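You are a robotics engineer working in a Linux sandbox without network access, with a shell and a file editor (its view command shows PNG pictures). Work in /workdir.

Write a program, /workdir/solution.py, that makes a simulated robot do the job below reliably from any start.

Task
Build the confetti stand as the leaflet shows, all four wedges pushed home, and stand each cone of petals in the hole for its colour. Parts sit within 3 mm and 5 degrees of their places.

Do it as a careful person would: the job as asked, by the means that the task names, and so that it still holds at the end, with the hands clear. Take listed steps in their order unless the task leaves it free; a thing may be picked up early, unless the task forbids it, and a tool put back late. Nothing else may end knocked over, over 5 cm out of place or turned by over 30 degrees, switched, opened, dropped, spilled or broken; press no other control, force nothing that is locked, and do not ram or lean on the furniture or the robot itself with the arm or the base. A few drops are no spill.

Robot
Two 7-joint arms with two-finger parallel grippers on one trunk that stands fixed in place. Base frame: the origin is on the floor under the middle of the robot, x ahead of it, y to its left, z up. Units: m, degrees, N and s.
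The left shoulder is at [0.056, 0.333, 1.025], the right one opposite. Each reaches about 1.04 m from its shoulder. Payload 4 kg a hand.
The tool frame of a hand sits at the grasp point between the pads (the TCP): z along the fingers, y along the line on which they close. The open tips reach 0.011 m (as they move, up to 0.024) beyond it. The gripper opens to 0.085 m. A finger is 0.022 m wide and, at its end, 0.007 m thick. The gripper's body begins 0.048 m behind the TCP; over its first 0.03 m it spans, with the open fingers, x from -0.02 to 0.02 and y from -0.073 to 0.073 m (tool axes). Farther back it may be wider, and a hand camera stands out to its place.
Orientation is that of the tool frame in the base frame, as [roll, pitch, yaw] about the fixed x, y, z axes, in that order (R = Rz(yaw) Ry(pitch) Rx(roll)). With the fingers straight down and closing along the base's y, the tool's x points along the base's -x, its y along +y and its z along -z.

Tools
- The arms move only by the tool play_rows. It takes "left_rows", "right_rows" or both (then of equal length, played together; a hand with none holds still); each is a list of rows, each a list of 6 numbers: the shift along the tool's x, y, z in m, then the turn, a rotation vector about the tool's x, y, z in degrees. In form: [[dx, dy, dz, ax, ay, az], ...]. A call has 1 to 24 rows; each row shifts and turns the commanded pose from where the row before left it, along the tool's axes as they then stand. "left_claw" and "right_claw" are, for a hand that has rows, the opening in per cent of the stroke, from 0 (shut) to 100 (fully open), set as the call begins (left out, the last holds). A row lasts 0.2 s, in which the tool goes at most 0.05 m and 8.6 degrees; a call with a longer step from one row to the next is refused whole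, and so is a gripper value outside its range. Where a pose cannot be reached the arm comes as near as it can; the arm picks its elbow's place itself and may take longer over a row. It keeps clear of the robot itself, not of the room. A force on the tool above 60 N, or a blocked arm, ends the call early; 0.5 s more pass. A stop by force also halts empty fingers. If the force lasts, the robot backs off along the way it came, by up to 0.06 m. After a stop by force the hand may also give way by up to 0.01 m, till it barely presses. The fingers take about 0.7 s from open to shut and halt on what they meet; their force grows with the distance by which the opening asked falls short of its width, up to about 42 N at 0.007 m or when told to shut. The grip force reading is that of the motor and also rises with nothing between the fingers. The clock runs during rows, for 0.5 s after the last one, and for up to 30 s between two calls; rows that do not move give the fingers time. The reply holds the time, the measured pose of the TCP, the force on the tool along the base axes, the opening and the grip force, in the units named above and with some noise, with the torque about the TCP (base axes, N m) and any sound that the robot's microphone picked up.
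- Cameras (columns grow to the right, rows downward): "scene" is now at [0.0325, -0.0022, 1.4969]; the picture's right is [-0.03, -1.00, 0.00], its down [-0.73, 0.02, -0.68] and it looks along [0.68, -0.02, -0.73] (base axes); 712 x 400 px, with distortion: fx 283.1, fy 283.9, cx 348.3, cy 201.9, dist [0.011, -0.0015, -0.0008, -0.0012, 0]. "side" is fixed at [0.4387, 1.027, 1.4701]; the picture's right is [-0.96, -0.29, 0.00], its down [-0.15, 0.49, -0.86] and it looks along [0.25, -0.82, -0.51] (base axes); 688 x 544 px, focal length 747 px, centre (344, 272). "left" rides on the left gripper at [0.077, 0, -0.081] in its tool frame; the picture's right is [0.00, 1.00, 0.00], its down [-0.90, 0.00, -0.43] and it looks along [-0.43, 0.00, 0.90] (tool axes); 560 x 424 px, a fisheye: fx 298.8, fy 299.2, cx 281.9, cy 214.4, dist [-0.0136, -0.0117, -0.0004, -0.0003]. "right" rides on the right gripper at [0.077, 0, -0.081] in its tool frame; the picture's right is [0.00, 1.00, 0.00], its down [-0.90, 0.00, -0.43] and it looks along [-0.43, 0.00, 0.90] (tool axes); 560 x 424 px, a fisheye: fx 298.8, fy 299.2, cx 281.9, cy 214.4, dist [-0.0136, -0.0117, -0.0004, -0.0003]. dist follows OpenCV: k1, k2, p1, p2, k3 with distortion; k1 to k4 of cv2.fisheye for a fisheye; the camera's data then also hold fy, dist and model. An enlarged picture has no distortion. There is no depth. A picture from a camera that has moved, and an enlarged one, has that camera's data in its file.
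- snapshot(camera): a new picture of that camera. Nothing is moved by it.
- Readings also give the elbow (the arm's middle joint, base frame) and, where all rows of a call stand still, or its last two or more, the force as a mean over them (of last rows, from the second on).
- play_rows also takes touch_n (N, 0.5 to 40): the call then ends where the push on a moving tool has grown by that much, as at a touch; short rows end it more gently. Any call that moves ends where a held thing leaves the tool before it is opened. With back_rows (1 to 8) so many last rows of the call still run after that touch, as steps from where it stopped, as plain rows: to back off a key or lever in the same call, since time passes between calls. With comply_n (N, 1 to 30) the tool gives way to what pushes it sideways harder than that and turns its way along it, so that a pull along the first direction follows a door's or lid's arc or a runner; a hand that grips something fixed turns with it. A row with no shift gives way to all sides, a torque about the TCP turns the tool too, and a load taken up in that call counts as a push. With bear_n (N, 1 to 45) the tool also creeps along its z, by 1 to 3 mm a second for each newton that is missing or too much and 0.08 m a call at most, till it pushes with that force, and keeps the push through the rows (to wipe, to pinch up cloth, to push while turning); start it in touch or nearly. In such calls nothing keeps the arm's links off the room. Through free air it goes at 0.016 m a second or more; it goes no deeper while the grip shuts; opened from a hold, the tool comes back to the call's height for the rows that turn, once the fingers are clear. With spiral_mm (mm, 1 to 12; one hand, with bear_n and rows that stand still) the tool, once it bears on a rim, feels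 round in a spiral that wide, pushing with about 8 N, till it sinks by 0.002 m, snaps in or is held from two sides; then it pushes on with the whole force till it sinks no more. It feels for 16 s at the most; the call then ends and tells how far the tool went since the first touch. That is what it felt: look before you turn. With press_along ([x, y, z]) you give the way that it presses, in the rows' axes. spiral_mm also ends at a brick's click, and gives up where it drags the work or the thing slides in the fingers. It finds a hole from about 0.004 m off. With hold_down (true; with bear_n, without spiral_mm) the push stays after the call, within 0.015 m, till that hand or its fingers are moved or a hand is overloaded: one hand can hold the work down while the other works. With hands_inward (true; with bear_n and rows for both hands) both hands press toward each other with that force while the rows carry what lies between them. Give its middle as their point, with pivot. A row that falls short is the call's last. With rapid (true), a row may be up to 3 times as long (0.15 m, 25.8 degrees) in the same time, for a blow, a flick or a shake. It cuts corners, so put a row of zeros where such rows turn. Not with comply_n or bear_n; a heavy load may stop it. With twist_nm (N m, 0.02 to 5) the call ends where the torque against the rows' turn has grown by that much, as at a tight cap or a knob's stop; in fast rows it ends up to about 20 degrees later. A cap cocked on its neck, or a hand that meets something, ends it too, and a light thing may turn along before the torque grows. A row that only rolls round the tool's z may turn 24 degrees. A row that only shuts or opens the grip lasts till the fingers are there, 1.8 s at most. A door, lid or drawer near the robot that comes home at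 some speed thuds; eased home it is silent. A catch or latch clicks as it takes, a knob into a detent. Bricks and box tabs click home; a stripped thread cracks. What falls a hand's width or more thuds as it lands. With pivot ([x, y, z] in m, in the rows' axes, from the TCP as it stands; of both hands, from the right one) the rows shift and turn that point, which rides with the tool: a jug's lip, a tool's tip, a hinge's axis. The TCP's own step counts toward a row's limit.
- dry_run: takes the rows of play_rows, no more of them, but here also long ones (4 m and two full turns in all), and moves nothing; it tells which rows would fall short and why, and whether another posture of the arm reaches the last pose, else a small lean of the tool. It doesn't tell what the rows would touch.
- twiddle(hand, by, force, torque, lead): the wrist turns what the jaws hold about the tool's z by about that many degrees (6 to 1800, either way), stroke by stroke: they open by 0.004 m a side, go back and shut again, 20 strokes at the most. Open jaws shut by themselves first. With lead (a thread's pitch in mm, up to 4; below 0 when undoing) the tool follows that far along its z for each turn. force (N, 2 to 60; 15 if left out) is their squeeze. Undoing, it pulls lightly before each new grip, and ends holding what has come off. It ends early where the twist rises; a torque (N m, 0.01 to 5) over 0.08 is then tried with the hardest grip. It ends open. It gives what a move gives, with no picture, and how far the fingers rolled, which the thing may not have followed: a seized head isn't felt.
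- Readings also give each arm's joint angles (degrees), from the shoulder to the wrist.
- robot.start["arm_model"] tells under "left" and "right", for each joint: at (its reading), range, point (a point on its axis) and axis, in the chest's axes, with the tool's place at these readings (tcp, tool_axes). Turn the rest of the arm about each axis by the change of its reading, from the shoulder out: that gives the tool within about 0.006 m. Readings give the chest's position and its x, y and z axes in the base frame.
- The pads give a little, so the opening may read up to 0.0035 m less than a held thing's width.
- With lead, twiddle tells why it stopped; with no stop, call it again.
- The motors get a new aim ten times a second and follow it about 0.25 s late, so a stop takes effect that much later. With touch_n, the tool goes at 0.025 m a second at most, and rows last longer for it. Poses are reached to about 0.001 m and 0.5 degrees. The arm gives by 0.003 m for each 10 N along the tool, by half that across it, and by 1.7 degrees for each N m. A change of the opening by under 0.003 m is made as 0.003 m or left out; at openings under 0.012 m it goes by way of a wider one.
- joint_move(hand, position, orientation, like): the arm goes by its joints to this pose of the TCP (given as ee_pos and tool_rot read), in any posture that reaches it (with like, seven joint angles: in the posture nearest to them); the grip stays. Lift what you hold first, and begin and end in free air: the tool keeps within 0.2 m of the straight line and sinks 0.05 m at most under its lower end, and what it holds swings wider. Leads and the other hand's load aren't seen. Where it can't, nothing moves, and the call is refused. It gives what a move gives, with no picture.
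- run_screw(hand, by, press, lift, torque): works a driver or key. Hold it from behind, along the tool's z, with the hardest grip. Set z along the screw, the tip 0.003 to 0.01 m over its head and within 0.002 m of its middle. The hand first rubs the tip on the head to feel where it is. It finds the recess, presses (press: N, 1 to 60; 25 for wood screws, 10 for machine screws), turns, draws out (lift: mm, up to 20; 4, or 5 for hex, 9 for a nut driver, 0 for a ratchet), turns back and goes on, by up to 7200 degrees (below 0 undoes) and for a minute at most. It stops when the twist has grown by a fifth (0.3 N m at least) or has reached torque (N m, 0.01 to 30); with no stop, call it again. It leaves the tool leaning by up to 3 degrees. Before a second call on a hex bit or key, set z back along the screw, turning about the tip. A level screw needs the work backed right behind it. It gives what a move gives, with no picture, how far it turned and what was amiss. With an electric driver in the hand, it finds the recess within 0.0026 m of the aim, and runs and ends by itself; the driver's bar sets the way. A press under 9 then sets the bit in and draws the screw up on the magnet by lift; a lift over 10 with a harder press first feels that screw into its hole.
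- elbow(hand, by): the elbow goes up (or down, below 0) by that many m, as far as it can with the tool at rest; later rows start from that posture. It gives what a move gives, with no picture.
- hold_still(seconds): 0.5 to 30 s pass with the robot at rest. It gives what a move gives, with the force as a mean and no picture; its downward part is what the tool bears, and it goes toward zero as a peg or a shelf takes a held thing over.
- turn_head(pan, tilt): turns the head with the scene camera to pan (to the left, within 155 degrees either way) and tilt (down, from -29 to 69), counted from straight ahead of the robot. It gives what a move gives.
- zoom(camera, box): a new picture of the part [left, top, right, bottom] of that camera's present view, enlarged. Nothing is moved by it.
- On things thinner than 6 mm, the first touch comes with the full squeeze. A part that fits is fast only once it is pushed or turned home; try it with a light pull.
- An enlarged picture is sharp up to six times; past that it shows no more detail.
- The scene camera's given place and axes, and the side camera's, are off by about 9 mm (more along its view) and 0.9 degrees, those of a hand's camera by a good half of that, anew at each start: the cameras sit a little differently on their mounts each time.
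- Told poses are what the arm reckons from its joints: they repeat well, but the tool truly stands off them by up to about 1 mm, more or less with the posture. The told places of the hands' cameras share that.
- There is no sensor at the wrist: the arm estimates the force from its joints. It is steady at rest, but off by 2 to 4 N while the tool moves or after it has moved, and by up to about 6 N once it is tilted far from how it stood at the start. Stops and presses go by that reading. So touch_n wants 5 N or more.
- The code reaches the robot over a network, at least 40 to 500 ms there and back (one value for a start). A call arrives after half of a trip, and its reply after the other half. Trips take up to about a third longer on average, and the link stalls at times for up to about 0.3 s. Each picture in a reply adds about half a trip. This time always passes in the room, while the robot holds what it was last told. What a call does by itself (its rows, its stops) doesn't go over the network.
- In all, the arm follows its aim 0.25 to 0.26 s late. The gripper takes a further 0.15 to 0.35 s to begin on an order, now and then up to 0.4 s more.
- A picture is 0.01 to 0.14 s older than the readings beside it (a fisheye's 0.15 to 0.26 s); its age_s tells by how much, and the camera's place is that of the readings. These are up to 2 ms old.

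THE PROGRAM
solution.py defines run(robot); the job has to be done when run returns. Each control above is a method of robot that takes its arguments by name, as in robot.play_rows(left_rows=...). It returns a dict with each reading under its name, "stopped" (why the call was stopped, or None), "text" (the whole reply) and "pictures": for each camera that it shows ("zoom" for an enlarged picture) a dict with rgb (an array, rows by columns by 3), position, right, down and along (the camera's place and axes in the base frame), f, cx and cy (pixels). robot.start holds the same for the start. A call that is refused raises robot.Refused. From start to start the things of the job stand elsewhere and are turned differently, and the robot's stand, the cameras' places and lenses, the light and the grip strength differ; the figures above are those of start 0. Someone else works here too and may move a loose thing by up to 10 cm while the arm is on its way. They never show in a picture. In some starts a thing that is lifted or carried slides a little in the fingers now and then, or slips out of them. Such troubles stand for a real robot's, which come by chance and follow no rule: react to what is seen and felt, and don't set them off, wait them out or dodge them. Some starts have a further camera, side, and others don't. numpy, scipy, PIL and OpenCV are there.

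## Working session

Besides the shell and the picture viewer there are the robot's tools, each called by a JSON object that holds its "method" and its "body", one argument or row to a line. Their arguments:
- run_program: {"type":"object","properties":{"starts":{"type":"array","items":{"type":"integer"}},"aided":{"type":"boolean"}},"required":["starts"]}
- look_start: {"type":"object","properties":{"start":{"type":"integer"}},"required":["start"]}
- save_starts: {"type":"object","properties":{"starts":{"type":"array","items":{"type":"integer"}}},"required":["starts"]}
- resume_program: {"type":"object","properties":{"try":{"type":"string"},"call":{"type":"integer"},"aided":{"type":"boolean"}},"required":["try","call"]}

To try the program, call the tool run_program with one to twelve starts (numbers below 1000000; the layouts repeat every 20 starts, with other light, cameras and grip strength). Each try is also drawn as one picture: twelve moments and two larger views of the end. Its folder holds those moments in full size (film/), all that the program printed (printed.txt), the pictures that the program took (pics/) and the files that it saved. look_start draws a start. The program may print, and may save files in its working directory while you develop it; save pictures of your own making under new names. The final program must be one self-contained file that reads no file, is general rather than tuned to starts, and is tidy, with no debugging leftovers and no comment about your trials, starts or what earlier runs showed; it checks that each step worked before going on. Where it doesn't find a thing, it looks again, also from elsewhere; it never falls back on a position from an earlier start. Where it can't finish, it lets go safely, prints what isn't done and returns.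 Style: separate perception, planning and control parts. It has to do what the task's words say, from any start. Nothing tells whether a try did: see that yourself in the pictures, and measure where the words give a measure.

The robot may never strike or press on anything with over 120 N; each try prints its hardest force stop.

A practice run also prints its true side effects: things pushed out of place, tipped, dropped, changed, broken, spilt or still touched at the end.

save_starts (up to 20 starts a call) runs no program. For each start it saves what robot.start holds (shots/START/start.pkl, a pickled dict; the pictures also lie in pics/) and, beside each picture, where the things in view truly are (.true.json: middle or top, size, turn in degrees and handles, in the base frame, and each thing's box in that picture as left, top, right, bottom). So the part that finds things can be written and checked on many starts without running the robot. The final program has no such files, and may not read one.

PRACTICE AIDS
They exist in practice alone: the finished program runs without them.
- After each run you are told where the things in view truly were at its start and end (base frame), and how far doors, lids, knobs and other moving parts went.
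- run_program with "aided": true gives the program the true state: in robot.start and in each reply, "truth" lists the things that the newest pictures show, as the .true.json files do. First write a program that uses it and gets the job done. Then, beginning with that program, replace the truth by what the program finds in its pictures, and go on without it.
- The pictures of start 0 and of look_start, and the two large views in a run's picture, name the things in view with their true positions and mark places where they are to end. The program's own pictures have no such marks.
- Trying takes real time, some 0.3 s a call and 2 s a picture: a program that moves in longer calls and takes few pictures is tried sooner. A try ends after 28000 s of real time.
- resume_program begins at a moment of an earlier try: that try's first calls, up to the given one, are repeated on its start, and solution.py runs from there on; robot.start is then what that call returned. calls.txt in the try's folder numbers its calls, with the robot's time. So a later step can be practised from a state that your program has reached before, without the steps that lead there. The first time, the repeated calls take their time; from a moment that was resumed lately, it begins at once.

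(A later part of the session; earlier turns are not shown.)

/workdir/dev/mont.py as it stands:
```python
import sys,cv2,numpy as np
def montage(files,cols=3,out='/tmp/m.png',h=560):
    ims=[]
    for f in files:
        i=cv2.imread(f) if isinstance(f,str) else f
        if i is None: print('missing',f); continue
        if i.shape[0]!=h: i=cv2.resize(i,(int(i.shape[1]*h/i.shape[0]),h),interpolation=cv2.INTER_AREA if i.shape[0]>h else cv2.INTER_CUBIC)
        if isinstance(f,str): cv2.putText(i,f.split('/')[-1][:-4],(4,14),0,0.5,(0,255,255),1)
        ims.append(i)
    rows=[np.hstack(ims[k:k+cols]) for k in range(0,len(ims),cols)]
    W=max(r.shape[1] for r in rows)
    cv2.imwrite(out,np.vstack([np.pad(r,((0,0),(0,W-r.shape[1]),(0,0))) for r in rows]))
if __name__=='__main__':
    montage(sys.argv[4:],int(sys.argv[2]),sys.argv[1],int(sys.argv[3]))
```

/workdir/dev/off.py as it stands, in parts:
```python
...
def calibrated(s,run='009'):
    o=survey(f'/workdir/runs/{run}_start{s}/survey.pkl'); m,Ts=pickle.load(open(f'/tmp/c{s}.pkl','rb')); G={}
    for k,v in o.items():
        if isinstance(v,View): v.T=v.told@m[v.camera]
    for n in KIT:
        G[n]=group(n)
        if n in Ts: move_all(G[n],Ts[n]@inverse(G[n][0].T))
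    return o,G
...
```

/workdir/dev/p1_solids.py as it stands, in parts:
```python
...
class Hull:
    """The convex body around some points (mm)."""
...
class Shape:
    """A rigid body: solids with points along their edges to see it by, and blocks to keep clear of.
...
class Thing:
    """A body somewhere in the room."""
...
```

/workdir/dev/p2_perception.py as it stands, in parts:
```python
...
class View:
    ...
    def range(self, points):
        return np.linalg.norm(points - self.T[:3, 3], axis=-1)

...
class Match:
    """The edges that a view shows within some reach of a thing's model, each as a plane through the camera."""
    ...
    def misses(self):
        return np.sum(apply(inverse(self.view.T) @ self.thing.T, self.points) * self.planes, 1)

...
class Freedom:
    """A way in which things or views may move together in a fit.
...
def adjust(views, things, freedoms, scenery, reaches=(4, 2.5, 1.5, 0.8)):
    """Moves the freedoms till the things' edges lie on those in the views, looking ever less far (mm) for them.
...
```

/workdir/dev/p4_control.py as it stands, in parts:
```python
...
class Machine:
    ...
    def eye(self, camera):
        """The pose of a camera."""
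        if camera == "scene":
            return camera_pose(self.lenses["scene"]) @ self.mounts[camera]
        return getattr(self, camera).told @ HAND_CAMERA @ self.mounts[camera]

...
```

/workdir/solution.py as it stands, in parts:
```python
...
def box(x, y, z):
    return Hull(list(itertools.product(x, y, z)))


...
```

View /tmp/a.png

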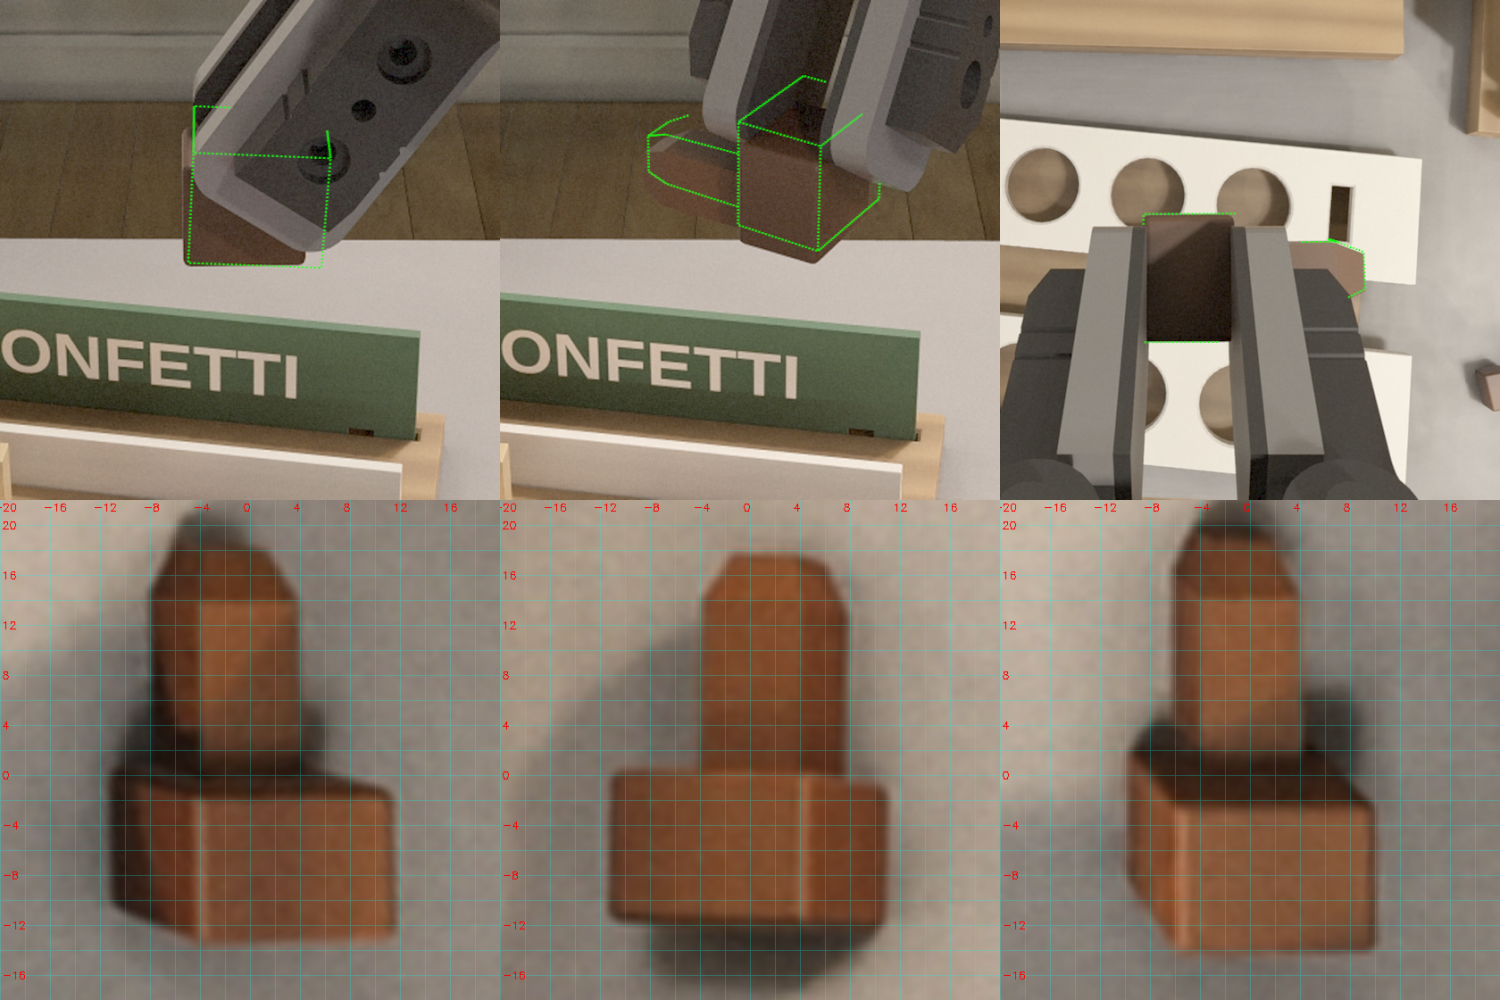

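```bash
cd /workdir/dev; cat > t6.py <<'E'
from off import *
W=pickle.load(open('/tmp/w.pkl','rb')); data=[]
for s in W:
    o,G=calibrated(s); al=[t for g in G.values() for t in g]
    for T in W[s]: data.append([[o['hwedges'],o['wedges'],o['right3']],T])
names='hw hl hh sw sh0 sh1 ky ty tw tt tb'.split(); p=np.array([8,12,15,4,8,7.5,14,18,2.5,5.5,0.])
def shape(p):
    hw,hl,hh,sw,sh0,sh1,ky,ty,tw,tt,tb=p
    return Shape([box((-hw,hw),(-hl,0),(0,hh)),Hull([(x*sg,y,z) for x,y,lo,top in((sw,0,0,sh0),(sw,ky,0,sh1),(tw,ty,tb,tt)) for sg in(-1,1) for z in(lo,top)])],spacing=0.5)
def cost(p,refit=False):
    S=shape(p); c=n=0
    for d in data:
        w=Thing('w',S,d[1]); vs=d[0]
        if refit:
            vs=d[0]=[copy.copy(v) for v in vs]
            adjust(vs,[w],[Freedom([w],(3,3,0,0,0,3))]+[Freedom([v],(.6,.6,0,0,0,0)) for v in vs[1:]],[],(1.2,.8)); d[1]=w.T
        for v in vs[:2]:
            m=Match(v,w,[w],0.001)
            if m.count: c+=np.sum(m.strength*np.exp(-0.5*(m.misses()/0.0003)**2)); n+=m.count
    return c/n
for it in range(3):
    print(cost(p,True))
    for i in range(len(p)):
        ds=np.array([-.6,-.3,0,.3,.6]); cs=np.array([cost(p+np.eye(11)[i]*d) for d in ds]); a=np.polyfit(ds,cs,2)
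        p[i]+=np.clip(-a[1]/2/a[0],-.6,.6) if a[0]<0 else ds[np.argmax(cs)]
    print(dict(zip(names,p.round(1))))
E
python3 t6.py | sed 's/np.float64//g'
```

```text
0.6209125321767293
{'hw': (7.6), 'hl': (11.9), 'hh': (14.4), 'sw': (4.1), 'sh0': (8.4), 'sh1': (7.6), 'ky': (13.7), 'ty': (18.1), 'tw': (2.5), 'tt': (6.1), 'tb': (0.5)}
0.7403577794162145
{'hw': (7.7), 'hl': (11.8), 'hh': (14.4), 'sw': (4.1), 'sh0': (8.5), 'sh1': (8.0), 'ky': (14.0), 'ty': (18.1), 'tw': (2.6), 'tt': (6.2), 'tb': (0.7)}
0.7714800371221995
{'hw': (7.7), 'hl': (11.7), 'hh': (14.5), 'sw': (4.1), 'sh0': (8.4), 'sh1': (7.9), 'ky': (14.1), 'ty': (18.2), 'tw': (2.6), 'tt': (6.3), 'tb': (1.0)}
```

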